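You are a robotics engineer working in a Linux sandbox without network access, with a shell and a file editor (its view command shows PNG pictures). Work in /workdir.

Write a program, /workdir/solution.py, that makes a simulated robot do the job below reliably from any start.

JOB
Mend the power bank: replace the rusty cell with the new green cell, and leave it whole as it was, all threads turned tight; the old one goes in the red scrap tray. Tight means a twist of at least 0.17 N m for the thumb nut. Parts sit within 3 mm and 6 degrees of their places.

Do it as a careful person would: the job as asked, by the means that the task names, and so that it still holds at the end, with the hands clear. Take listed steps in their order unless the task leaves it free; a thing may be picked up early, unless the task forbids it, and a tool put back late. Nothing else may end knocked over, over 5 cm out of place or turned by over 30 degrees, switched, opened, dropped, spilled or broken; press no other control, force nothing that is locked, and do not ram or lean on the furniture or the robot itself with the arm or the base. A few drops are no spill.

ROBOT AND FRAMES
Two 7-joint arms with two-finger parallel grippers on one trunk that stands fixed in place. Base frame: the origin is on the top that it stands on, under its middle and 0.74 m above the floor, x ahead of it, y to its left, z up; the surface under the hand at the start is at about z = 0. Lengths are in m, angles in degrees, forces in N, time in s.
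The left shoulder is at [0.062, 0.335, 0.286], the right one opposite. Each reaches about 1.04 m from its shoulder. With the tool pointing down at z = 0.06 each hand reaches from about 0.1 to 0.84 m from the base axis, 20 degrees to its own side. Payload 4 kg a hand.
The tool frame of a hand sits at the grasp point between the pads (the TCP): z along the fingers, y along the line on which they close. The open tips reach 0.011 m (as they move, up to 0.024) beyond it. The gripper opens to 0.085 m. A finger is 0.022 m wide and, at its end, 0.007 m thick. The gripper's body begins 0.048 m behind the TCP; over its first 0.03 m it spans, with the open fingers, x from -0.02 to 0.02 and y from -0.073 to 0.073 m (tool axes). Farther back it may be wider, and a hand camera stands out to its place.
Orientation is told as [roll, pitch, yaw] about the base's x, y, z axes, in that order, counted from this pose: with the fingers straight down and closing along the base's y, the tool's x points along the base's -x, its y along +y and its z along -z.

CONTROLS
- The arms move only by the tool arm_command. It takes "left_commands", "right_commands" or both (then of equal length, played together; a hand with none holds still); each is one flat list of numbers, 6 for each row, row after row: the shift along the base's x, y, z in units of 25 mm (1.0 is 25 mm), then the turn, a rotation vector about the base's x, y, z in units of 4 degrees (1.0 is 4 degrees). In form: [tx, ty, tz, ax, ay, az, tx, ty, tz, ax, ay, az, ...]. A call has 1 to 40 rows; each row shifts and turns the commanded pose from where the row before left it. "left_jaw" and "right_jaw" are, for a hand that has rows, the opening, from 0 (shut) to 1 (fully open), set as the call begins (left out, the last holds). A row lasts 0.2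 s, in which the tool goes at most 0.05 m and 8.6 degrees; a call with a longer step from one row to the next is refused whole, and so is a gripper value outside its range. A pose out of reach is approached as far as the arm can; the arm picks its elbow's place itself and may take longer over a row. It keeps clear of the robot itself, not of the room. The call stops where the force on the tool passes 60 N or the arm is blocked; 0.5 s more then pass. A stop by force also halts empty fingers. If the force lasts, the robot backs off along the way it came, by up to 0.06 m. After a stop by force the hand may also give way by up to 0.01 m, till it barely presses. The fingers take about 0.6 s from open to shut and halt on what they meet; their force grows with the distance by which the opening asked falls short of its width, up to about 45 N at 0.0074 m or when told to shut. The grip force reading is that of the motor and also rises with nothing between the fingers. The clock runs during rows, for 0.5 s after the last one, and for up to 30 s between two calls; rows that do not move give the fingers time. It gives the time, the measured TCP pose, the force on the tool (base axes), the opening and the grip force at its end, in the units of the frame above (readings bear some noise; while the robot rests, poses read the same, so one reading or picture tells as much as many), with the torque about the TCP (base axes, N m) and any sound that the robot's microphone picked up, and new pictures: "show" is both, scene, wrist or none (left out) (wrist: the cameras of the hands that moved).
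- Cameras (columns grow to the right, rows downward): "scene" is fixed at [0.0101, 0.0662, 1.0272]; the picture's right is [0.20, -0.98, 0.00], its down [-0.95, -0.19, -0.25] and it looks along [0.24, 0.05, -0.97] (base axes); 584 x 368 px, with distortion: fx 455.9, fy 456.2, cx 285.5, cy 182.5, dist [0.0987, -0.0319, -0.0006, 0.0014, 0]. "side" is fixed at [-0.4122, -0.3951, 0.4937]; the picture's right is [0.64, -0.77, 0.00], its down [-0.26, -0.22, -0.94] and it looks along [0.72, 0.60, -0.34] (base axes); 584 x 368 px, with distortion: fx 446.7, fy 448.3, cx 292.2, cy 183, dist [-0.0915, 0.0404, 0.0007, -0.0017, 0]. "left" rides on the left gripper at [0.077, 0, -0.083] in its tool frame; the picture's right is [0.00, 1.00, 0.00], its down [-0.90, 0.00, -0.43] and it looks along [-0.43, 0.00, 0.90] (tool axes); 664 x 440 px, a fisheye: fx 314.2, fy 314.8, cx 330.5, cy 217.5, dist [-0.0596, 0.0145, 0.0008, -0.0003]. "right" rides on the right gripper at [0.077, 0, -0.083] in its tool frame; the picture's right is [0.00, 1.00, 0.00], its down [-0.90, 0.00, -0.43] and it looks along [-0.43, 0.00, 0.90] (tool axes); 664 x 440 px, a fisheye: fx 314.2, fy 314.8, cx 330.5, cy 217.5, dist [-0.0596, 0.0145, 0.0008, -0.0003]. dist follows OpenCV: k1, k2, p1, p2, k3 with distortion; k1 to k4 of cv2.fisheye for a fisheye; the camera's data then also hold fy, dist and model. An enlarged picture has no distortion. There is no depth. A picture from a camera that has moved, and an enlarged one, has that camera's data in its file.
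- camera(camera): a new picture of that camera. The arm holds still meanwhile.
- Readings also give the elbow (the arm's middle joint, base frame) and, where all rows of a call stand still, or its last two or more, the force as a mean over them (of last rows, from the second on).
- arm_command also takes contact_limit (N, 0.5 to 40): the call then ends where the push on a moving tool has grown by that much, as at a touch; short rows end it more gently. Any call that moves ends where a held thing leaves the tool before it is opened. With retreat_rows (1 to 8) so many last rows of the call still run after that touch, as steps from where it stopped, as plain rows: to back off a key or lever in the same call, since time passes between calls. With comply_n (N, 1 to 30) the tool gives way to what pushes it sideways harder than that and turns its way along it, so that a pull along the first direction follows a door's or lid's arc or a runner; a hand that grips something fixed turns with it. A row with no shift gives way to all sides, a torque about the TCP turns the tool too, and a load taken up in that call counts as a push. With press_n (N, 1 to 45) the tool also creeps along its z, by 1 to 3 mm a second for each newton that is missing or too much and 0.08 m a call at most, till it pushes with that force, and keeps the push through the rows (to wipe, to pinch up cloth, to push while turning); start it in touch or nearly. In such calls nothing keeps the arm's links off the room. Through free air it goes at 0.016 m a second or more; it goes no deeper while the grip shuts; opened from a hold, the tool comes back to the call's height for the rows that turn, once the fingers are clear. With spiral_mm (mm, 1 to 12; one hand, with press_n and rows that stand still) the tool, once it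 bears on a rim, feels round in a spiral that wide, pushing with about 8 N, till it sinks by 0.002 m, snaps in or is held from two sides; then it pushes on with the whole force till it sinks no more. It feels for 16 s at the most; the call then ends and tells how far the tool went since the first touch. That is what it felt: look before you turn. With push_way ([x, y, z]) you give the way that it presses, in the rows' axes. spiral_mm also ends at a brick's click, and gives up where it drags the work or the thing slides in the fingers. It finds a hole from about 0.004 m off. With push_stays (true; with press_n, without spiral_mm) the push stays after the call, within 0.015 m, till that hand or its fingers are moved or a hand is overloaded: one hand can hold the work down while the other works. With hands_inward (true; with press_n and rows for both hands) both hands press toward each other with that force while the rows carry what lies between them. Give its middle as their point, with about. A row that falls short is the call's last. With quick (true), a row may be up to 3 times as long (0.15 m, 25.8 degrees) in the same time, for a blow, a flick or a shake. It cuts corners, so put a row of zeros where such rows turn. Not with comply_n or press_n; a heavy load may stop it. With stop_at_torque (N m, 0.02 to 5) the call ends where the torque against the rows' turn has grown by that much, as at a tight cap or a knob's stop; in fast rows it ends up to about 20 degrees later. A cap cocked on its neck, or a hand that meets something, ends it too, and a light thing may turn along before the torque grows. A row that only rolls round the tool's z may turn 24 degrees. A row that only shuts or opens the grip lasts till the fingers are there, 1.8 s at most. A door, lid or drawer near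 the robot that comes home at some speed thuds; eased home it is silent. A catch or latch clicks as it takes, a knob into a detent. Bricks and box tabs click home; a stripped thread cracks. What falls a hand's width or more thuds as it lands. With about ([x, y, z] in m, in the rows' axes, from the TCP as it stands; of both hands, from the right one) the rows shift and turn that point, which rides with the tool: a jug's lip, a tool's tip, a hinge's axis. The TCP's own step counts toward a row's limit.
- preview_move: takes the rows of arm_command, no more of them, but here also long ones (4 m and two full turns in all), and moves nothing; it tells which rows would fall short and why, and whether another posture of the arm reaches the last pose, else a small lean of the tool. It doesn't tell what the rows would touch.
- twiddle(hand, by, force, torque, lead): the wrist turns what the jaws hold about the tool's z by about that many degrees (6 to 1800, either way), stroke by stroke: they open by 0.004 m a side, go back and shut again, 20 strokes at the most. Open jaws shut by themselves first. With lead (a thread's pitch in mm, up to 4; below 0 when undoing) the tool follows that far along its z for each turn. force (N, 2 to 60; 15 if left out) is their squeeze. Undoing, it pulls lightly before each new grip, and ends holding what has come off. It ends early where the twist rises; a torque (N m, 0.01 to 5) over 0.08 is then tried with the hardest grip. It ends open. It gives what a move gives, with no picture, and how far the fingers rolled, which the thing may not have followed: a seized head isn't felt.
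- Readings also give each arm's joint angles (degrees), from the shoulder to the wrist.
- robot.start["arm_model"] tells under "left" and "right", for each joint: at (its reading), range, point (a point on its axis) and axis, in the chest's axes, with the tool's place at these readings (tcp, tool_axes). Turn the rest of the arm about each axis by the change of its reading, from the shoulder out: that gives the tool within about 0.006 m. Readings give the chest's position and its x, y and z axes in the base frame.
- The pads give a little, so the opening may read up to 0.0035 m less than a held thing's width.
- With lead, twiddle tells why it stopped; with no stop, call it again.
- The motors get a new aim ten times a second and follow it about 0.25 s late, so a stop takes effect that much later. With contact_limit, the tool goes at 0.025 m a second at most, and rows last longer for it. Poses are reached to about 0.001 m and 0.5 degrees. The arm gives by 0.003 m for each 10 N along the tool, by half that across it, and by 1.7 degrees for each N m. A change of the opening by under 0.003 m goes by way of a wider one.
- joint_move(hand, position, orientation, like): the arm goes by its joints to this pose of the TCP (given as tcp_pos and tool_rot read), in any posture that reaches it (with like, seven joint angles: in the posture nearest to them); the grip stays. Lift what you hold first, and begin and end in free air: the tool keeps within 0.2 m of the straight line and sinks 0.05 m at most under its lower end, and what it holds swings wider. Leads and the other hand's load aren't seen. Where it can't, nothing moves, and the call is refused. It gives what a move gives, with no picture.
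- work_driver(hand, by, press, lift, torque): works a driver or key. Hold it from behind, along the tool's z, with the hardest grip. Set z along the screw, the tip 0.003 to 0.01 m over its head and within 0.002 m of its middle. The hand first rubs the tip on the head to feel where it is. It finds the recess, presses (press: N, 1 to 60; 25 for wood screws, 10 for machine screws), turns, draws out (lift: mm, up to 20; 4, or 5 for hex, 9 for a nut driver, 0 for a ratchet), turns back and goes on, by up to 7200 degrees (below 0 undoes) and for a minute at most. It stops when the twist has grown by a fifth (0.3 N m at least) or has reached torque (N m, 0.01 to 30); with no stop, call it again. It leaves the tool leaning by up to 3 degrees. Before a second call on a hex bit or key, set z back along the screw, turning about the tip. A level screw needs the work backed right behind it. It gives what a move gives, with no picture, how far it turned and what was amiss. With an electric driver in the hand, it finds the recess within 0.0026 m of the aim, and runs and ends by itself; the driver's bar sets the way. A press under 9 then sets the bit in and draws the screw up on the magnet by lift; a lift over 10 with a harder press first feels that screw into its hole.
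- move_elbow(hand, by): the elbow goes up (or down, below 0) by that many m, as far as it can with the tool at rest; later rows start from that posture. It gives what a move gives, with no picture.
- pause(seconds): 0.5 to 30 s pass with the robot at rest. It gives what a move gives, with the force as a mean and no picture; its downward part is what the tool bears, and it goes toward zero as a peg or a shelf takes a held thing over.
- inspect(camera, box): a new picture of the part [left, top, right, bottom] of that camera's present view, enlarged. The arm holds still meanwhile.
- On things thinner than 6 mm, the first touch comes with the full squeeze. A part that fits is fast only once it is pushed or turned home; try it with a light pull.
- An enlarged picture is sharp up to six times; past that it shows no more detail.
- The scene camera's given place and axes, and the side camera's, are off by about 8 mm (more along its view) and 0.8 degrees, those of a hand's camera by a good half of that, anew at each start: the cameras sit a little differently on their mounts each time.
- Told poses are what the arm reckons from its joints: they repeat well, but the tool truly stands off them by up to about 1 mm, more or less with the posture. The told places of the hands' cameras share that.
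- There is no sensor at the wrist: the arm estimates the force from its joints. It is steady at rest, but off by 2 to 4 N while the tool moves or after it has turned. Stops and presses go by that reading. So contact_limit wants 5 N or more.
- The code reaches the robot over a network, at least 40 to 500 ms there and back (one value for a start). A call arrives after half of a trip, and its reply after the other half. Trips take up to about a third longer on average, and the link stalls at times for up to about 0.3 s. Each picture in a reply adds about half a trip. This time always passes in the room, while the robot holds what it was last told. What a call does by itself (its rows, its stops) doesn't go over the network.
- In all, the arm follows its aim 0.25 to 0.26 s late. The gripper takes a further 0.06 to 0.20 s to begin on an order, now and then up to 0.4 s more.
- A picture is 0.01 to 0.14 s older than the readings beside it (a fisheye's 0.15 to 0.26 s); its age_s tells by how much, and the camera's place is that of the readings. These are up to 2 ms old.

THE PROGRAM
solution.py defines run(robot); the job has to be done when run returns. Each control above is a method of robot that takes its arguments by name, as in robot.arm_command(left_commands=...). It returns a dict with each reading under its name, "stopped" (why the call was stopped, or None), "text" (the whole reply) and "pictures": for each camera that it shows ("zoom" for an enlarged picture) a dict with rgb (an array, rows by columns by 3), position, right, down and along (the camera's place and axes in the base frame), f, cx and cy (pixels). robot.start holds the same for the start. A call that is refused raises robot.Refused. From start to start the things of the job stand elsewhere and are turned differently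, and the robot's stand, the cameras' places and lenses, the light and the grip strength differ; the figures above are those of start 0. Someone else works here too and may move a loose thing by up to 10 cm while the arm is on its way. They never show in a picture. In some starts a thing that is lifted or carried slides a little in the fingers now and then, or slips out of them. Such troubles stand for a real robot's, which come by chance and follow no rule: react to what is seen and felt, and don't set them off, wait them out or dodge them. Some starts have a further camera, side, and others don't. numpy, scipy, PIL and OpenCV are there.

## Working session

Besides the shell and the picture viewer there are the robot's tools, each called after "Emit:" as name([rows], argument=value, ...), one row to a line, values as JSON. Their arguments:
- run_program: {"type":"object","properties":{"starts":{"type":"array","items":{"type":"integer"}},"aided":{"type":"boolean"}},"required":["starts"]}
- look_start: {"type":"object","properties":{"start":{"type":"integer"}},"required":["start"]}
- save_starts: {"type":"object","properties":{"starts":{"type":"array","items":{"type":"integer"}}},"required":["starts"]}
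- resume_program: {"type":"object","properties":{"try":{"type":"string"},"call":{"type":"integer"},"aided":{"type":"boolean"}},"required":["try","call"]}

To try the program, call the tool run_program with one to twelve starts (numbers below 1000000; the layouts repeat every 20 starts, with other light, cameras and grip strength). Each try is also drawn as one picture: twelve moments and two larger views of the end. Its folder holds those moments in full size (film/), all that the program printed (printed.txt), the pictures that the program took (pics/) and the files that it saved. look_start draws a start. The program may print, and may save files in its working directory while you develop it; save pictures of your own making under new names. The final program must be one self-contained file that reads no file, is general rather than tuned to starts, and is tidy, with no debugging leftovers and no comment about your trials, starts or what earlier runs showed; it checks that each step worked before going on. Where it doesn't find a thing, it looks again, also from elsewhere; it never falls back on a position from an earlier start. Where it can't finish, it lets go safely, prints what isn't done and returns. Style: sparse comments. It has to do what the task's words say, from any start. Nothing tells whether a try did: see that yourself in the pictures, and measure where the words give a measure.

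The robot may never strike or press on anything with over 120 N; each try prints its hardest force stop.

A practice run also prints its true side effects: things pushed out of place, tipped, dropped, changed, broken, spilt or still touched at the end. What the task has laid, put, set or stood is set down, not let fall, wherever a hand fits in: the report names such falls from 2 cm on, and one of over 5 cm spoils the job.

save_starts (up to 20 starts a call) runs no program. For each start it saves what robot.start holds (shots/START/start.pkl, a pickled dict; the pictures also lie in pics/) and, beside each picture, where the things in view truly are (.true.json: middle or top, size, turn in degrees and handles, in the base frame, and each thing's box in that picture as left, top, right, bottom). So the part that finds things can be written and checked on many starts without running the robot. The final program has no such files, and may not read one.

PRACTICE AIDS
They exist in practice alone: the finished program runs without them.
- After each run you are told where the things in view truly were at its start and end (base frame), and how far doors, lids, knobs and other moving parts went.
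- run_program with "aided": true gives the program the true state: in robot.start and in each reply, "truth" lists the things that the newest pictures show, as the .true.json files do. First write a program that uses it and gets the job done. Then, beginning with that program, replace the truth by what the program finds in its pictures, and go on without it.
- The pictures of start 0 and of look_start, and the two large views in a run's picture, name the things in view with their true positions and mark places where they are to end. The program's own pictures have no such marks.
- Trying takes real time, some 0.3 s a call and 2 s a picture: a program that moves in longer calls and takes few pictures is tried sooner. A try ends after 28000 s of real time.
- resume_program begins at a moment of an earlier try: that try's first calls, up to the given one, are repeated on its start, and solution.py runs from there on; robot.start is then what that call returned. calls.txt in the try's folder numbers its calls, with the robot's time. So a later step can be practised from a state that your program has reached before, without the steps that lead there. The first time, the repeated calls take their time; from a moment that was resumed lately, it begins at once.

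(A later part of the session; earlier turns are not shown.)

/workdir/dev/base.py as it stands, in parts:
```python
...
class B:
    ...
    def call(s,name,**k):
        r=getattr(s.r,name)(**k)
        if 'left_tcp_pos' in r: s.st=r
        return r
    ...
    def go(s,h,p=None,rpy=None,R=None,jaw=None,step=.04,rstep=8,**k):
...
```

```bash
cd /workdir; d=$(ls -d runs/* | tail -1); cat $d/printed.txt; cat $d/calls.txt
```

```text
go right [ 0.228 -0.008  0.3  ] -> [0.2288, -0.0077, 0.3003] [0.1, -0.2, -90.1] F [-1.6, 0.3, -2.1] w 0.0851 [60.6, 8.8, -2.0, 98.2, 0.5, 73.1, 27.1] None
go right [ 0.228 -0.008  0.17 ] -> [0.2276, -0.0082, 0.1699] [-0.2, 0.0, -90.0] F [-2.0, 1.1, -3.3] w 0.0429 [61.9, 17.6, -0.2, 113.8, -0.2, 48.7, 28.0] None
go right [ 0.228  -0.008   0.1245] -> [0.2279, -0.0083, 0.1245] [-0.2, 0.0, -90.0] F [-0.5, -0.7, 0.8] w 0.0429 [61.6, 22.5, -0.6, 117.4, 0.0, 40.2, 27.9] None
time: 69.1
left_tcp_pos: [0.4595, 0.4267, 0.2977]
left_tool_rot: [0.0, -0.1, 0.0]
left_contact_force: [-0.9, 0.7, -0.6]
left_mean force: [-1.16, 0.8, -0.41]
left_moment: [0.03, -0.15, 0.0]
left_grip_width: 0.0851
left_finger_force: 0.1
left_joint angles: [16.7, 16.9, 40.9, 91.9, -11.3, 75.5, -154.2]
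left_elbow: [0.1832, 0.2999, 0.6869]
right_tcp_pos: [0.2282, -0.0086, 0.1264]
right_tool_rot: [-0.6, 0.2, 89.5]
right_contact_force: [4.5, -1.1, 5.6]
right_mean force: [4.44, -1.06, 5.45]
right_moment: [-0.1, 0.27, -0.46]
right_grip_width: 0.0381
right_finger_force: 0.1
right_joint angles: [16.2, 46.0, -74.3, 115.9, 52.6, 61.8, 153.6]
right_elbow: [0.3498, -0.2559, 0.5819]
chest position: [0.0, 0.0001, 0.286]
chest axes: [[1.0, 0.0, 0.0], [0.0, 1.0, 0.0], [0.0, 0.0, 1.0]]
fingers rolled: -720.0
strokes: 5
dict_keys(['stopped', 'text', 'time', 'left_tcp_pos', 'left_tool_rot', 'left_contact_force', 'left_mean force', 'left_moment', 'left_grip_width', 'left_finger_force', 'left_joint angles', 'left_elbow', 'right_tcp_pos', 'right_tool_rot', 'right_contact_force', 'right_mean force', 'right_moment', 'right_grip_width', 'right_finger_force', 'right_joint angles', 'right_elbow', 'chest position', 'chest axes', 'fingers rolled', 'strokes', 'truth', 'pictures'])
real 124.37062668800354
   T {'name': 'thumb nut', 'centre': [0.228, 0.127, 0.105], 'size': [0.025, 0.025, 0.013], 'yaw': -90.0, 'tilt': 0, 'foot_top_z': [0.098, 0.111]}
   T {'name': 'thumb nut', 'centre': [0.228, -0.009, 0.107], 'size': [0.025, 0.025, 0.013], 'yaw': -91.0, 'tilt': 0, 'foot_top_z': [0.1, 0.113]}
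time: 138.5
left_tcp_pos: [0.4595, 0.4267, 0.2977]
left_tool_rot: [0.0, -0.1, 0.0]
left_contact_force: [-1.2, 0.0, -0.4]
left_mean force: [-0.89, -0.01, -0.26]
left_moment: [0.04, -0.18, 0.0]
left_grip_width: 0.0851
left_finger_force: 0.0
left_joint angles: [16.7, 16.9, 40.9, 91.9, -11.3, 75.5, -154.2]
left_elbow: [0.1832, 0.2999, 0.6869]
right_tcp_pos: [0.2288, -0.008, 0.1286]
right_tool_rot: [0.4, -0.1, 89.4]
right_contact_force: [5.7, 0.2, 6.5]
right_mean force: [5.77, 0.22, 6.37]
right_moment: [-0.35, 0.3, -0.67]
right_grip_width: 0.0381
right_finger_force: 0.1
right_joint angles: [15.1, 46.6, -75.1, 115.5, 52.1, 62.1, 154.5]
right_elbow: [0.3541, -0.2611, 0.58]
chest position: [0.0, 0.0001, 0.286]
chest axes: [[1.0, 0.0, 0.0], [0.0, 1.0, 0.0], [0.0, 0.0, 1.0]]
fingers rolled: -720.0
strokes: 5
dict_keys(['stopped', 'text', 'time', 'left_tcp_pos', 'left_tool_rot', 'left_contact_force', 'left_mean force', 'left_moment', 'left_grip_width', 'left_finger_force', 'left_joint angles', 'left_elbow', 'right_tcp_pos', 'right_tool_rot', 'right_contact_force', 'right_mean force', 'right_moment', 'right_grip_width', 'right_finger_force', 'right_joint angles', 'right_elbow', 'chest position', 'chest axes', 'fingers rolled', 'strokes', 'truth', 'pictures'])
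real 119.37902069091797
   T {'name': 'thumb nut', 'centre': [0.229, 0.127, 0.105], 'size': [0.025, 0.025, 0.013], 'yaw': -90.0, 'tilt': 0, 'foot_top_z': [0.098, 0.111]}
   T {'name': 'thumb nut', 'centre': [0.229, -0.009, 0.108], 'size': [0.025, 0.025, 0.013], 'yaw': -92.0, 'tilt': 0, 'foot_top_z': [0.102, 0.115]}
time: 206.8
left_tcp_pos: [0.4595, 0.4267, 0.2977]
left_tool_rot: [0.0, -0.1, 0.0]
left_contact_force: [-1.5, -0.3, -0.5]
left_mean force: [-1.38, -0.14, -0.48]
left_moment: [0.04, -0.29, -0.02]
left_grip_width: 0.0851
left_finger_force: 0.1
left_joint angles: [16.7, 16.9, 40.9, 91.9, -11.3, 75.5, -154.2]
left_elbow: [0.1832, 0.2999, 0.6869]
right_tcp_pos: [0.2278, -0.0089, 0.13]
right_tool_rot: [-0.6, 0.6, 89.1]
right_contact_force: [6.0, -1.1, 5.8]
right_mean force: [5.76, -1.18, 5.96]
right_moment: [-0.2, 0.46, -0.62]
right_grip_width: 0.0381
right_finger_force: 0.0
right_joint angles: [16.2, 45.9, -74.6, 115.4, 51.9, 62.7, 153.6]
right_elbow: [0.3492, -0.257, 0.583]
chest position: [0.0, 0.0001, 0.286]
chest axes: [[1.0, 0.0, 0.0], [0.0, 1.0, 0.0], [0.0, 0.0, 1.0]]
fingers rolled: -720.0
strokes: 5
dict_keys(['stopped', 'text', 'time', 'left_tcp_pos', 'left_tool_rot', 'left_contact_force', 'left_mean force', 'left_moment', 'left_grip_width', 'left_finger_force', 'left_joint angles', 'left_elbow', 'right_tcp_pos', 'right_tool_rot', 'right_contact_force', 'right_mean force', 'right_moment', 'right_grip_width', 'right_finger_force', 'right_joint angles', 'right_elbow', 'chest position', 'chest axes', 'fingers rolled', 'strokes', 'truth', 'pictures'])
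real 108.4089138507843
   T {'name': 'thumb nut', 'centre': [0.228, 0.127, 0.105], 'size': [0.025, 0.025, 0.013], 'yaw': -90.0, 'tilt': 0, 'foot_top_z': [0.098, 0.111]}
   T {'name': 'thumb nut', 'centre': [0.228, -0.009, 0.11], 'size': [0.025, 0.025, 0.013], 'yaw': -93.0, 'tilt': 0, 'foot_top_z': [0.103, 0.116]}
time: 226.3
left_tcp_pos: [0.4595, 0.4267, 0.2977]
left_tool_rot: [0.0, -0.1, 0.0]
left_contact_force: [-0.6, 0.2, 0.2]
left_moment: [-0.03, -0.22, -0.08]
left_grip_width: 0.0851
left_finger_force: 0.1
left_joint angles: [16.7, 16.9, 40.9, 91.9, -11.3, 75.5, -154.2]
left_elbow: [0.1832, 0.2999, 0.6869]
right_tcp_pos: [0.2276, -0.0082, 0.1357]
right_tool_rot: [-0.4, 0.6, 109.0]
right_contact_force: [6.5, -1.2, 4.4]
right_moment: [-0.25, 0.52, -0.64]
right_grip_width: 0.0249
right_finger_force: 45.4
right_joint angles: [14.7, 51.2, -82.0, 115.0, 56.2, 69.4, 168.6]
right_elbow: [0.376, -0.2589, 0.5539]
chest position: [0.0, 0.0001, 0.286]
chest axes: [[1.0, 0.0, 0.0], [0.0, 1.0, 0.0], [0.0, 0.0, 1.0]]
fingers rolled: -200.0
strokes: 2
stopped: it has come off its thread and is still held
dict_keys(['stopped', 'text', 'time', 'left_tcp_pos', 'left_tool_rot', 'left_contact_force', 'left_moment', 'left_grip_width', 'left_finger_force', 'left_joint angles', 'left_elbow', 'right_tcp_pos', 'right_tool_rot', 'right_contact_force', 'right_moment', 'right_grip_width', 'right_finger_force', 'right_joint angles', 'right_elbow', 'chest position', 'chest axes', 'fingers rolled', 'strokes', 'truth', 'pictures'])
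real 30.21566152572632
   T {'name': 'thumb nut', 'centre': [0.228, 0.127, 0.105], 'size': [0.025, 0.025, 0.013], 'yaw': -90.0, 'tilt': 0, 'foot_top_z': [0.098, 0.111]}
   T {'name': 'thumb nut', 'centre': [0.228, -0.009, 0.116], 'size': [0.025, 0.025, 0.013], 'yaw': 107.0, 'tilt': 2, 'foot_top_z': [0.109, 0.123]}
go right [ 0.2276 -0.0082  0.1657] -> [0.2279, -0.0082, 0.1656] [-0.4, 0.6, 108.9] F [7.2, -1.6, 4.1] w 0.0249 [13.0, 51.9, -88.4, 112.4, 54.7, 75.8, 168.8] None
   T {'name': 'thumb nut', 'centre': [0.228, 0.127, 0.105], 'size': [0.025, 0.025, 0.013], 'yaw': -90.0, 'tilt': 0, 'foot_top_z': [0.098, 0.111]}
   T {'name': 'thumb nut', 'centre': [0.228, -0.009, 0.145], 'size': [0.025, 0.025, 0.013], 'yaw': 107.0, 'tilt': 1, 'foot_top_z': [0.139, 0.152]}
ez [250, 161, 410, 321] {'position': array([ 0.2514, -0.0796,  0.2494]), 'right': array([-0.946 , -0.3241, -0.0065]), 'down': array([-0.2966,  0.8571,  0.4213]), 'along': array([-0.131 ,  0.4004, -0.9069]), 'f': 1214.2, 'cx': 334.0, 'cy': 230.7, 'age_s': 0.186, 'rgb': (664, 664, 3)}
sz [320, 207, 384, 271] {'position': array([-0.4122, -0.3951,  0.4937]), 'right': array([ 0.6399, -0.7684,  0.    ]), 'down': array([-0.2609, -0.2173, -0.9406]), 'along': array([ 0.7228,  0.6019, -0.3396]), 'f': 2580.7, 'cx': -55.9, 'cy': -138.2, 'age_s': 0.063, 'rgb': (372, 584, 3)}
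1 3.1 s arm_command
2 3.3 s camera
3 5.4 s arm_command
4 5.5 s camera
5 8.2 s arm_command
6 8.3 s camera
7 69.1 s twiddle
8 69.3 s camera
9 138.5 s twiddle
10 138.6 s camera
11 206.8 s twiddle
12 206.9 s camera
13 226.3 s twiddle
14 226.5 s camera
15 227.9 s arm_command
16 228.1 s camera
17 228.3 s inspect
18 228.7 s inspect
```

```bash
cd /workdir; cat > dev/mont.py <<'EOF'
import sys,cv2,numpy as np
out=sys.argv[1]; cols=int(sys.argv[2]); W=int(sys.argv[3]); fs=sys.argv[4:]
ims=[]
for f in fs:
    i=cv2.imread(f)
    if i is None: continue
    s=W/i.shape[1]; i=cv2.resize(i,(W,int(i.shape[0]*s)),interpolation=cv2.INTER_CUBIC if s>1 else cv2.INTER_AREA)
    cv2.putText(i,'/'.join(f.split('/')[-2:])[-40:],(4,14),0,.45,(255,255,255),1); ims.append(i)
rows=[]
for k in range(0,len(ims),cols):
    r=ims[k:k+cols]; H=max(i.shape[0] for i in r)
    r=[np.pad(i,((0,H-i.shape[0]),(0,0),(0,0))) for i in r]+[np.zeros((H,W,3),np.uint8)]*(cols-len(r))
    rows.append(np.hstack(r))
cv2.imwrite(out,np.vstack(rows))
EOF
cd runs/003_start0; python3 ../../dev/mont.py ../../pics/a.png 3 600 a.png b.png c.png e.png ez.png sz.png
```

```text
(no output)
```

View /workdir/pics/a.png

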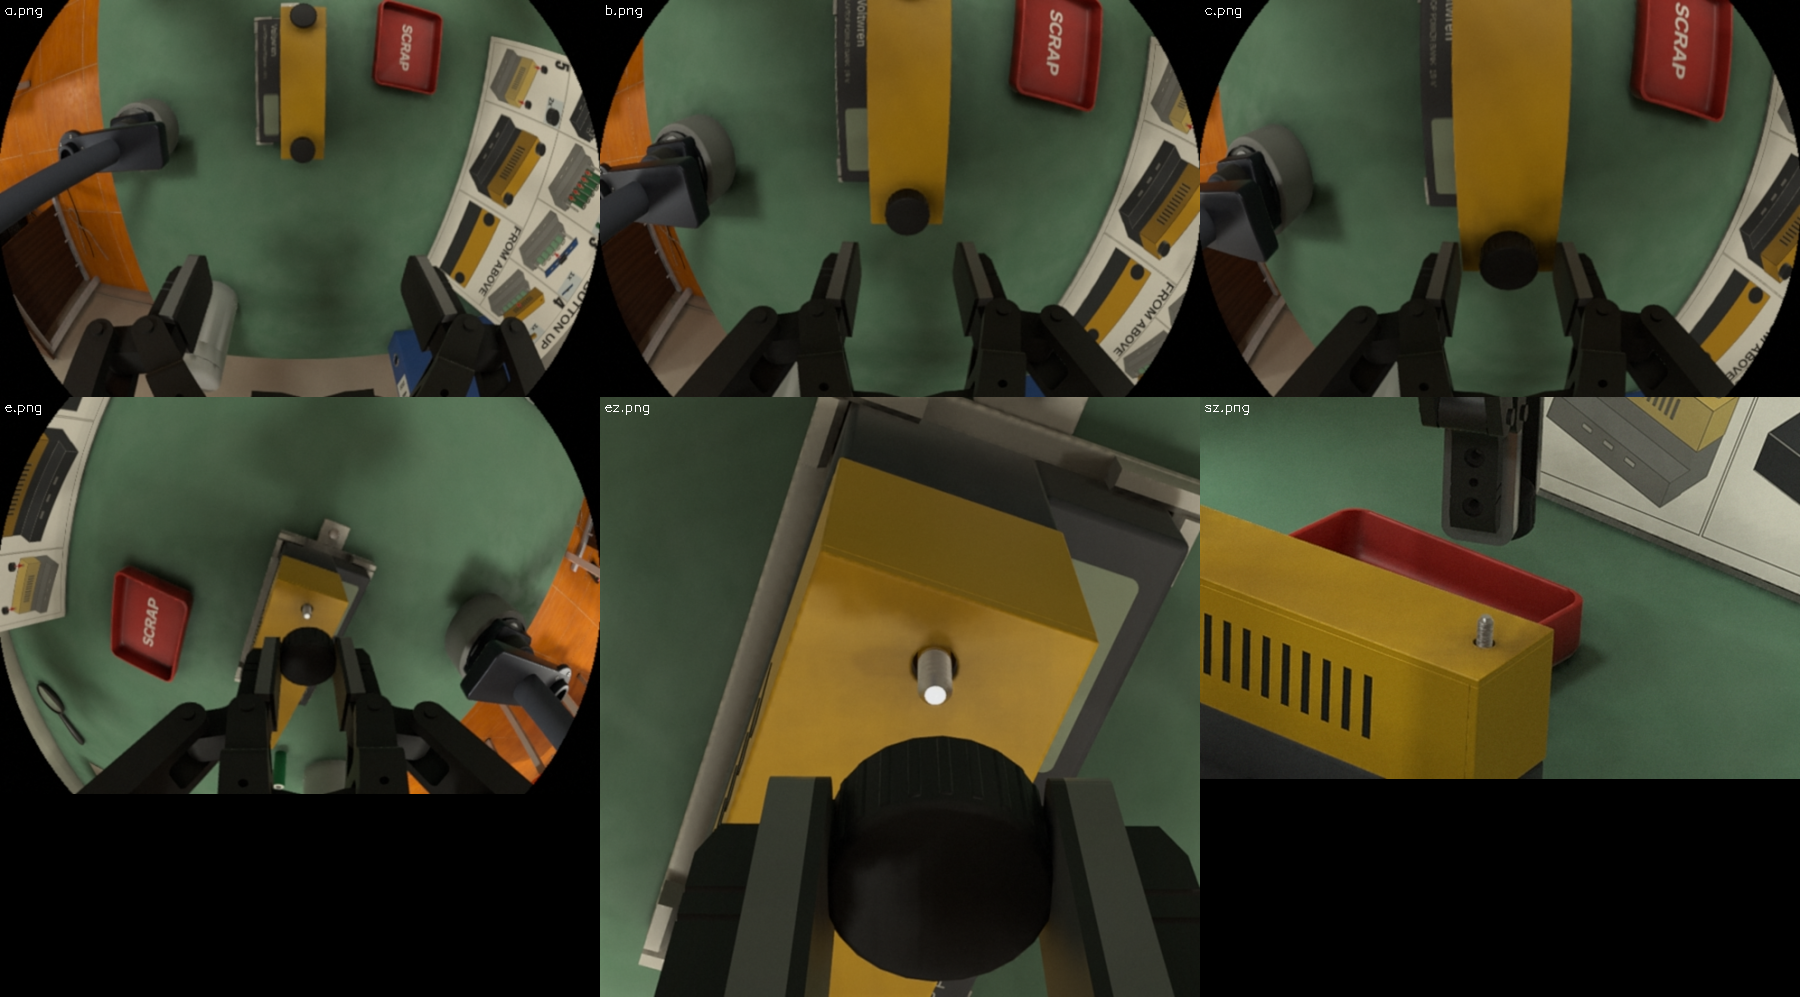

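```bash
cd /workdir; cat dev/base.py > solution.py; cat >> solution.py <<'EOF'
def tr(r,*names):
    for t in r.get('truth') or []:
        if any(n in t['name'] for n in names): print('   T',t['name'],t.get('centre'),t['size'],t['yaw'],t.get('tilt'),t.get('foot_top_z'))
def rep(tag,r,h):
    print(tag,'t',r['time'],r[h+'_tcp_pos'],r[h+'_tool_rot'],'F',r[h+'_contact_force'],'M',r[h+'_moment'],'w',r[h+'_grip_width'],r[h+'_finger_force'],r[h+'_joint angles'],r['stopped'],'real %.1f'%(time.time()-T0))
T0=time.time()
def run(robot):
    b=B(robot); h='right'
    b.go(h,[.228,-.008,.30],rpy=[0,0,-90])
    b.go(h,[.228,-.008,.17],jaw=.42)
    def roll(deg,dz=0,per=24,jaw=None,pre=0,**k):
        n=int(np.ceil(abs(deg)/per))
        a={h+'_commands':[0]*6*pre+[0,0,dz/n/.025,0,0,deg/n/4]*n}
        if jaw is not None: a[h+'_jaw']=jaw
        r=b.call('arm_command',**a,**k); rep('roll %d'%deg,r,h); return r
    def jaw(w):
        r=b.call('arm_command',**{h+'_commands':[0]*6,h+'_jaw':w/.085}); rep('jaw',r,h); return r
    roll(-148)
    roll(240); roll(-240,per=12); roll(240,per=6)
    try: roll(-240,per=48,quick=True)
    except robot.Refused as e:
        print(e); roll(-240,quick=True)
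    b.go(h,[.228,-.008,.1245])
    for i in range(3):
        jaw(0.020)
        r=roll(240,dz=.0008*240/360); 
        jaw(0.033)
        roll(-240)
        tr(robot.camera(camera=h),'nut')
EOF
```

```text
(no output)
```

Emit:
run_program(starts=[0,3,5], aided=true)

```text
start 0: the program ran to its end; ended at 59 s after 24 calls; force stops 0; side effects: none; picture: runs/004_start0/film.png
truly, at the start (base frame, m): green cell middle [0.159, 0.293, 0.033], turned -106.0 degrees; yellow hood middle [0.228, 0.06, 0.075], turned -90.0 degrees; thumb nut middle [0.228, 0.128, 0.105], turned -90.0 degrees; thumb nut middle [0.228, -0.008, 0.105], turned -90.0 degrees; scrap top [0.368, 0.116, 0.004], turned -95.0 degrees; leaflet middle [0.583, -0.055, 0.133], turned -99.0 degrees; magnifying glass middle [0.618, 0.48, 0.009], turned -65.0 degrees; red scrap tray middle [0.368, 0.116, 0.012], turned -95.0 degrees; power bank middle [0.212, 0.06, 0.056], turned -90.0 degrees; white key middle [0.309, 0.608, 0.007], turned -73.0 degrees; orange key middle [0.248, 0.607, 0.007], turned -85.0 degrees; white key middle [0.189, 0.609, 0.007], turned -77.0 degrees
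truly, at the end (base frame, m): green cell middle [0.159, 0.293, 0.033], turned -106.0 degrees; yellow hood middle [0.229, 0.059, 0.075], turned -90.0 degrees; thumb nut middle [0.229, 0.127, 0.105], turned -90.0 degrees; thumb nut middle [0.229, -0.009, 0.107], turned -94.0 degrees; scrap top [0.368, 0.116, 0.004], turned -95.0 degrees; power bank middle [0.213, 0.059, 0.056], turned -90.0 degrees; red scrap tray middle [0.368, 0.116, 0.012], turned -95.0 degrees; magnifying glass middle [0.618, 0.48, 0.009], turned -65.0 degrees; leaflet middle [0.583, -0.055, 0.133], turned -99.0 degrees; white key middle [0.309, 0.608, 0.007], turned -73.0 degrees; orange key middle [0.248, 0.607, 0.007], turned -85.0 degrees; white key middle [0.189, 0.609, 0.007], turned -77.0 degrees
0.53, 0.12] w 0.0244 21.8 [112.1, 42.8, 77.7, 119.2, -49.4, 61.1, -67.2] None real 29.1
roll 240 t 34.2 [0.2296, -0.0084, 0.1255] [0.0, 0.1, 2.2] F [-0.6, -0.4, -1.0] M [0.08, -0.07, -0.23] w 0.0244 21.2 [13.9, 59.2, -88.2, 115.7, 62.3, 75.8, 56.6] None real 41.2
jaw t 35.8 [0.2289, -0.0084, 0.1251] [-0.1, -0.1, 2.1] F [0.6, 0.2, -0.2] M [-0.06, -0.06, -0.19] w 0.0328 0.0 [14.1, 59.0, -88.0, 115.7, 62.2, 75.7, 56.5] None real 43.4
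roll -240 t 39.3 [0.2289, -0.008, 0.126] [-0.3, 0.0, 122.0] F [-2.8, 0.9, -2.8] M [-0.01, -0.3, 0.11] w 0.0328 0.2 [112.4, 42.6, 77.9, 119.2, -49.2, 60.9, -67.4] None real 46.3
   T thumb nut [0.229, 0.127, 0.105] [0.025, 0.025, 0.013] -90.0 0 [0.098, 0.111]
   T thumb nut [0.229, -0.009, 0.105] [0.025, 0.025, 0.013] 151.0 0 [0.099, 0.112]
jaw t 40.7 [0.2287, -0.0083, 0.126] [-0.3, 0.0, 122.2] F [-2.7, 1.5, -3.2] M [-0.05, -0.29, 0.13] w 0.0249 22.1 [112.5, 42.5, 77.9, 119.2, -49.1, 60.8, -67.4] None real 51.0
roll 240 t 44.1 [0.2287, -0.0086, 0.1264] [0.2, -0.2, 1.9] F [-1.2, -1.8, -0.4] M [0.03, -0.14, -0.2] w 0.0249 21.8 [13.9, 58.8, -88.2, 116.1, 62.3, 75.4, 56.0] None real 61.7
jaw t 45.6 [0.2286, -0.0082, 0.1264] [0.1, -0.2, 1.9] F [0.3, 0.8, 0.6] M [-0.14, -0.18, -0.18] w 0.0337 0.0 [14.0, 58.7, -88.0, 115.9, 62.2, 75.4, 56.2] None real 64.4
roll -240 t 49.2 [0.2288, -0.0075, 0.1265] [-0.4, -0.2, 122.0] F [-2.2, 0.5, -2.3] M [0.1, -0.3, 0.01] w 0.0337 0.0 [112.5, 42.5, 78.0, 119.2, -49.3, 60.8, -67.4] None real 67.7
   T thumb nut [0.229, 0.128, 0.105] [0.025, 0.025, 0.013] -90.0 0 [0.098, 0.111]
   T thumb nut [0.229, -0.008, 0.106] [0.025, 0.025, 0.013] 29.0 0 [0.1, 0.113]
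jaw t 50.6 [0.2289, -0.008, 0.1265] [-0.2, -0.2, 122.2] F [-1.8, 0.5, -2.2] M [0.12, -0.23, 0.02] w 0.0249 21.6 [112.4, 42.4, 77.9, 119.2, -49.1, 61.0, -67.3] None real 71.4
roll 240 t 54.0 [0.2292, -0.0085, 0.127] [0.2, -0.1, 2.1] F [-0.5, 1.3, -1.5] M [-0.04, -0.05, -0.1] w 0.0249 21.7 [13.7, 58.8, -88.3, 115.9, 62.2, 75.4, 56.5] None real 81.4
jaw t 55.0 [0.2287, -0.0084, 0.127] [-0.3, -0.3, 2.0] F [-0.2, 0.9, -0.9] M [-0.1, -0.06, -0.17] w 0.0332 0.0 [14.2, 58.6, -87.9, 115.6, 61.9, 75.7, 56.5] None real 83.9
roll -240 t 58.6 [0.2288, -0.0075, 0.1278] [-0.3, -0.1, 121.9] F [-2.2, -0.9, -2.9] M [0.47, -0.32, -0.11] w 0.0332 0.1 [112.6, 42.5, 78.2, 119.0, -49.0, 61.2, -67.7] None real 86.2
   T thumb nut [0.229, 0.127, 0.105] [0.025, 0.025, 0.013] -90.0 0 [0.098, 0.111]
   T thumb nut [0.229, -0.009, 0.107] [0.025, 0.025, 0.013] -94.0 0 [0.1, 0.113]

start 3: the program ran to its end; ended at 58 s after 24 calls; force stops 0; side effects: none; picture: runs/004_start3/film.png
truly, at the start (base frame, m): green cell middle [0.353, 0.054, 0.033], turned -60.0 degrees; yellow hood middle [0.228, 0.06, 0.075], turned -90.0 degrees; thumb nut middle [0.228, 0.128, 0.105], turned -90.0 degrees; thumb nut middle [0.228, -0.008, 0.105], turned -90.0 degrees; scrap top [0.318, -0.19, 0.004], turned -90.0 degrees; leaflet middle [0.587, 0.03, 0.133], turned -93.0 degrees; ring binder middle [0.588, -0.49, 0.159], turned -90.0 degrees; red scrap tray middle [0.318, -0.19, 0.012], turned -90.0 degrees; power bank middle [0.212, 0.06, 0.056], turned -90.0 degrees; magnifying glass middle [0.618, 0.48, 0.009], turned -65.0 degrees
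truly, at the end (base frame, m): green cell middle [0.353, 0.054, 0.033], turned -60.0 degrees; yellow hood middle [0.229, 0.06, 0.075], turned -90.0 degrees; thumb nut middle [0.229, 0.128, 0.105], turned -90.0 degrees; thumb nut middle [0.229, -0.008, 0.107], turned -92.0 degrees; scrap top [0.318, -0.19, 0.004], turned -90.0 degrees; power bank middle [0.213, 0.06, 0.056], turned -90.0 degrees; red scrap tray middle [0.318, -0.19, 0.012], turned -90.0 degrees; leaflet middle [0.587, 0.03, 0.133], turned -93.0 degrees; magnifying glass middle [0.618, 0.48, 0.009], turned -65.0 degrees
-0.04, -0.16] w 0.0245 16.9 [112.2, 43.6, 78.5, 119.1, -50.1, 62.0, -66.3] None real 28.9
roll 240 t 32.8 [0.2288, -0.0083, 0.1243] [0.2, 0.0, 2.0] F [-1.0, 0.3, -4.8] M [0.26, -0.1, -0.12] w 0.0245 16.3 [13.8, 58.5, -87.5, 116.0, 62.2, 74.6, 56.6] None real 41.2
jaw t 33.8 [0.2282, -0.0077, 0.125] [0.3, -0.1, 2.1] F [0.6, -1.4, -2.3] M [0.25, 0.2, 0.0] w 0.0326 0.0 [13.9, 58.3, -87.5, 116.1, 62.1, 74.4, 56.6] None real 42.7
roll -240 t 37.3 [0.2279, -0.0074, 0.1248] [-0.2, -0.2, 122.0] F [-0.6, -1.7, -1.6] M [0.21, -0.17, -0.1] w 0.0326 0.1 [112.6, 43.4, 78.7, 119.3, -50.2, 61.7, -66.6] None real 46.7
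   T thumb nut [0.229, 0.128, 0.105] [0.025, 0.025, 0.013] -90.0 0 [0.098, 0.111]
   T thumb nut [0.229, -0.008, 0.105] [0.025, 0.025, 0.013] 150.0 0 [0.099, 0.112]
jaw t 38.5 [0.2282, -0.0076, 0.1249] [-0.1, -0.2, 122.1] F [-1.0, -2.6, -2.7] M [0.23, -0.21, -0.06] w 0.0248 16.5 [112.5, 43.3, 78.6, 119.2, -50.1, 61.7, -66.5] None real 51.6
roll 240 t 41.8 [0.2286, -0.0078, 0.1255] [0.2, -0.3, 2.3] F [0.2, -1.5, -4.1] M [0.65, -0.07, -0.16] w 0.0248 16.0 [14.0, 58.3, -87.6, 116.0, 62.1, 74.8, 56.7] None real 61.3
jaw t 43.0 [0.2285, -0.0079, 0.1262] [0.2, -0.1, 2.2] F [0.1, -1.3, -1.3] M [0.22, 0.05, -0.12] w 0.0337 0.0 [13.9, 58.2, -87.6, 115.9, 61.9, 74.7, 56.8] None real 63.0
roll -240 t 47.1 [0.2279, -0.0093, 0.1255] [0.0, 0.0, 122.3] F [-1.0, -3.0, -1.0] M [0.43, -0.04, -0.05] w 0.0337 0.1 [112.7, 43.3, 78.7, 119.3, -49.7, 61.7, -66.6] None real 66.4
   T thumb nut [0.228, 0.128, 0.105] [0.025, 0.025, 0.013] -90.0 0 [0.098, 0.111]
   T thumb nut [0.227, -0.008, 0.106] [0.025, 0.025, 0.013] 30.0 0 [0.1, 0.113]
jaw t 49.2 [0.2279, -0.0085, 0.1258] [0.0, 0.0, 122.3] F [1.0, -2.7, -0.8] M [0.38, 0.2, -0.03] w 0.0248 20.0 [112.6, 43.3, 78.7, 119.1, -49.7, 61.8, -66.6] None real 71.5
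roll 240 t 52.6 [0.2286, -0.0085, 0.1261] [0.3, -0.3, 1.9] F [-1.3, -1.7, -0.4] M [0.26, -0.08, -0.15] w 0.0248 20.0 [13.9, 58.0, -87.4, 116.2, 62.0, 74.4, 56.5] None real 81.7
jaw t 54.1 [0.2283, -0.0083, 0.1272] [0.2, -0.2, 2.0] F [-0.7, -1.4, -1.2] M [0.21, -0.06, -0.21] w 0.0333 0.0 [13.9, 57.8, -87.4, 115.9, 61.6, 74.5, 56.8] None real 83.6
roll -240 t 57.6 [0.2283, -0.0074, 0.1267] [-0.3, 0.2, 121.9] F [1.0, -2.3, 0.2] M [0.36, 0.06, -0.18] w 0.0333 0.0 [113.0, 43.4, 79.0, 119.0, -49.6, 61.9, -67.2] None real 86.3
   T thumb nut [0.229, 0.128, 0.105] [0.025, 0.025, 0.013] -90.0 0 [0.098, 0.111]
   T thumb nut [0.229, -0.008, 0.107] [0.025, 0.025, 0.013] -92.0 0 [0.1, 0.113]

start 5: the program ran to its end; ended at 56 s after 24 calls; force stops 0; side effects: none; picture: runs/004_start5/film.png
truly, at the start (base frame, m): green cell middle [0.247, 0.187, 0.033], turned 111.0 degrees; yellow hood middle [0.228, 0.06, 0.075], turned -90.0 degrees; thumb nut middle [0.228, 0.128, 0.105], turned -90.0 degrees; thumb nut middle [0.228, -0.008, 0.105], turned -90.0 degrees; scrap top [0.318, -0.19, 0.004], turned -90.0 degrees; leaflet middle [0.511, 0.132, 0.133], turned -92.0 degrees; red scrap tray middle [0.318, -0.19, 0.012], turned -90.0 degrees; ring binder middle [0.588, -0.49, 0.159], turned -90.0 degrees; magnifying glass middle [0.618, 0.48, 0.009], turned -65.0 degrees; power bank middle [0.212, 0.06, 0.056], turned -90.0 degrees
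truly, at the end (base frame, m): green cell middle [0.247, 0.187, 0.033], turned 111.0 degrees; yellow hood middle [0.229, 0.059, 0.075], turned -90.0 degrees; thumb nut middle [0.229, 0.127, 0.105], turned -90.0 degrees; thumb nut middle [0.229, -0.009, 0.107], turned -92.0 degrees; scrap top [0.318, -0.19, 0.004], turned -90.0 degrees; power bank middle [0.213, 0.059, 0.056], turned -90.0 degrees; red scrap tray middle [0.318, -0.19, 0.012], turned -90.0 degrees; leaflet middle [0.511, 0.132, 0.133], turned -92.0 degrees; magnifying glass middle [0.618, 0.48, 0.009], turned -65.0 degrees
, 1.7] M [1.22, 0.3, 0.35] w 0.0244 20.4 [110.6, 39.5, 73.3, 119.3, -46.2, 57.6, -70.6] None real 27.7
roll 240 t 33.0 [0.2288, -0.0089, 0.1259] [0.4, 0.0, 2.2] F [-1.2, 0.2, -2.3] M [0.53, -0.08, 0.11] w 0.0244 20.8 [13.8, 62.4, -91.7, 116.2, 64.5, 79.2, 54.1] None real 38.9
jaw t 34.0 [0.2287, -0.0088, 0.126] [-0.2, -0.1, 2.1] F [-0.5, -2.0, -2.0] M [0.31, -0.11, 0.09] w 0.0328 0.0 [14.2, 62.2, -91.3, 115.8, 64.1, 79.5, 54.3] None real 40.9
roll -240 t 37.5 [0.2282, -0.0093, 0.1252] [-0.2, -0.1, 121.9] F [-0.9, -7.5, 2.4] M [0.95, -0.03, 0.33] w 0.0328 0.0 [111.0, 39.6, 73.9, 119.4, -46.6, 57.7, -70.4] None real 44.1
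   T thumb nut [0.229, 0.127, 0.105] [0.025, 0.025, 0.013] -90.0 0 [0.098, 0.111]
   T thumb nut [0.228, -0.009, 0.105] [0.025, 0.025, 0.013] 151.0 0 [0.099, 0.112]
jaw t 38.6 [0.2285, -0.0091, 0.1256] [-0.1, -0.2, 122.0] F [-1.7, -7.1, 2.9] M [0.89, -0.15, 0.37] w 0.0248 21.0 [110.9, 39.5, 73.8, 119.3, -46.5, 57.7, -70.3] None real 48.5
roll 240 t 41.9 [0.2292, -0.0088, 0.1264] [0.2, 0.1, 2.2] F [-1.2, 1.9, -1.1] M [0.11, 0.04, 0.0] w 0.0248 21.4 [13.8, 62.3, -91.6, 115.9, 64.2, 79.4, 54.5] None real 57.4
jaw t 43.1 [0.2285, -0.0094, 0.1267] [0.2, 0.0, 2.2] F [1.3, -2.1, -3.2] M [0.23, 0.27, 0.05] w 0.0336 0.1 [13.8, 62.1, -91.5, 116.1, 64.1, 79.2, 54.4] None real 59.3
roll -240 t 46.5 [0.2286, -0.0088, 0.1264] [-0.3, -0.1, 122.1] F [-0.1, -8.5, 0.9] M [0.99, 0.23, 0.43] w 0.0336 0.1 [111.2, 39.6, 74.1, 119.3, -46.4, 57.8, -70.4] None real 63.3
   T thumb nut [0.229, 0.127, 0.105] [0.025, 0.025, 0.013] -90.0 0 [0.098, 0.111]
   T thumb nut [0.229, -0.009, 0.106] [0.025, 0.025, 0.013] 30.0 0 [0.1, 0.113]
jaw t 47.8 [0.2287, -0.0091, 0.1266] [-0.2, -0.1, 122.2] F [0.8, -8.3, 2.6] M [0.99, 0.33, 0.39] w 0.0248 24.7 [111.2, 39.5, 74.0, 119.3, -46.3, 57.8, -70.4] None real 67.1
roll 240 t 51.3 [0.2293, -0.0088, 0.1278] [0.1, -0.2, 2.0] F [-0.1, -0.1, -1.2] M [0.09, -0.1, 0.01] w 0.0248 24.7 [13.9, 61.9, -91.5, 115.9, 64.1, 79.4, 54.2] None real 76.8
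jaw t 52.3 [0.2285, -0.0092, 0.1274] [0.1, 0.2, 1.9] F [1.0, -0.3, -1.4] M [0.0, 0.18, 0.07] w 0.0332 0.0 [13.8, 62.0, -91.5, 115.7, 63.7, 79.3, 54.5] None real 79.2
roll -240 t 55.7 [0.2277, -0.0086, 0.1279] [-0.2, 0.3, 122.1] F [0.0, -8.1, 0.2] M [1.1, 0.08, 0.34] w 0.0332 0.0 [111.6, 39.6, 74.3, 119.0, -45.9, 58.1, -71.1] None real 83.0
   T thumb nut [0.229, 0.127, 0.105] [0.025, 0.025, 0.013] -90.0 0 [0.098, 0.111]
   T thumb nut [0.229, -0.009, 0.107] [0.025, 0.025, 0.013] -92.0 0 [0.1, 0.113]
```

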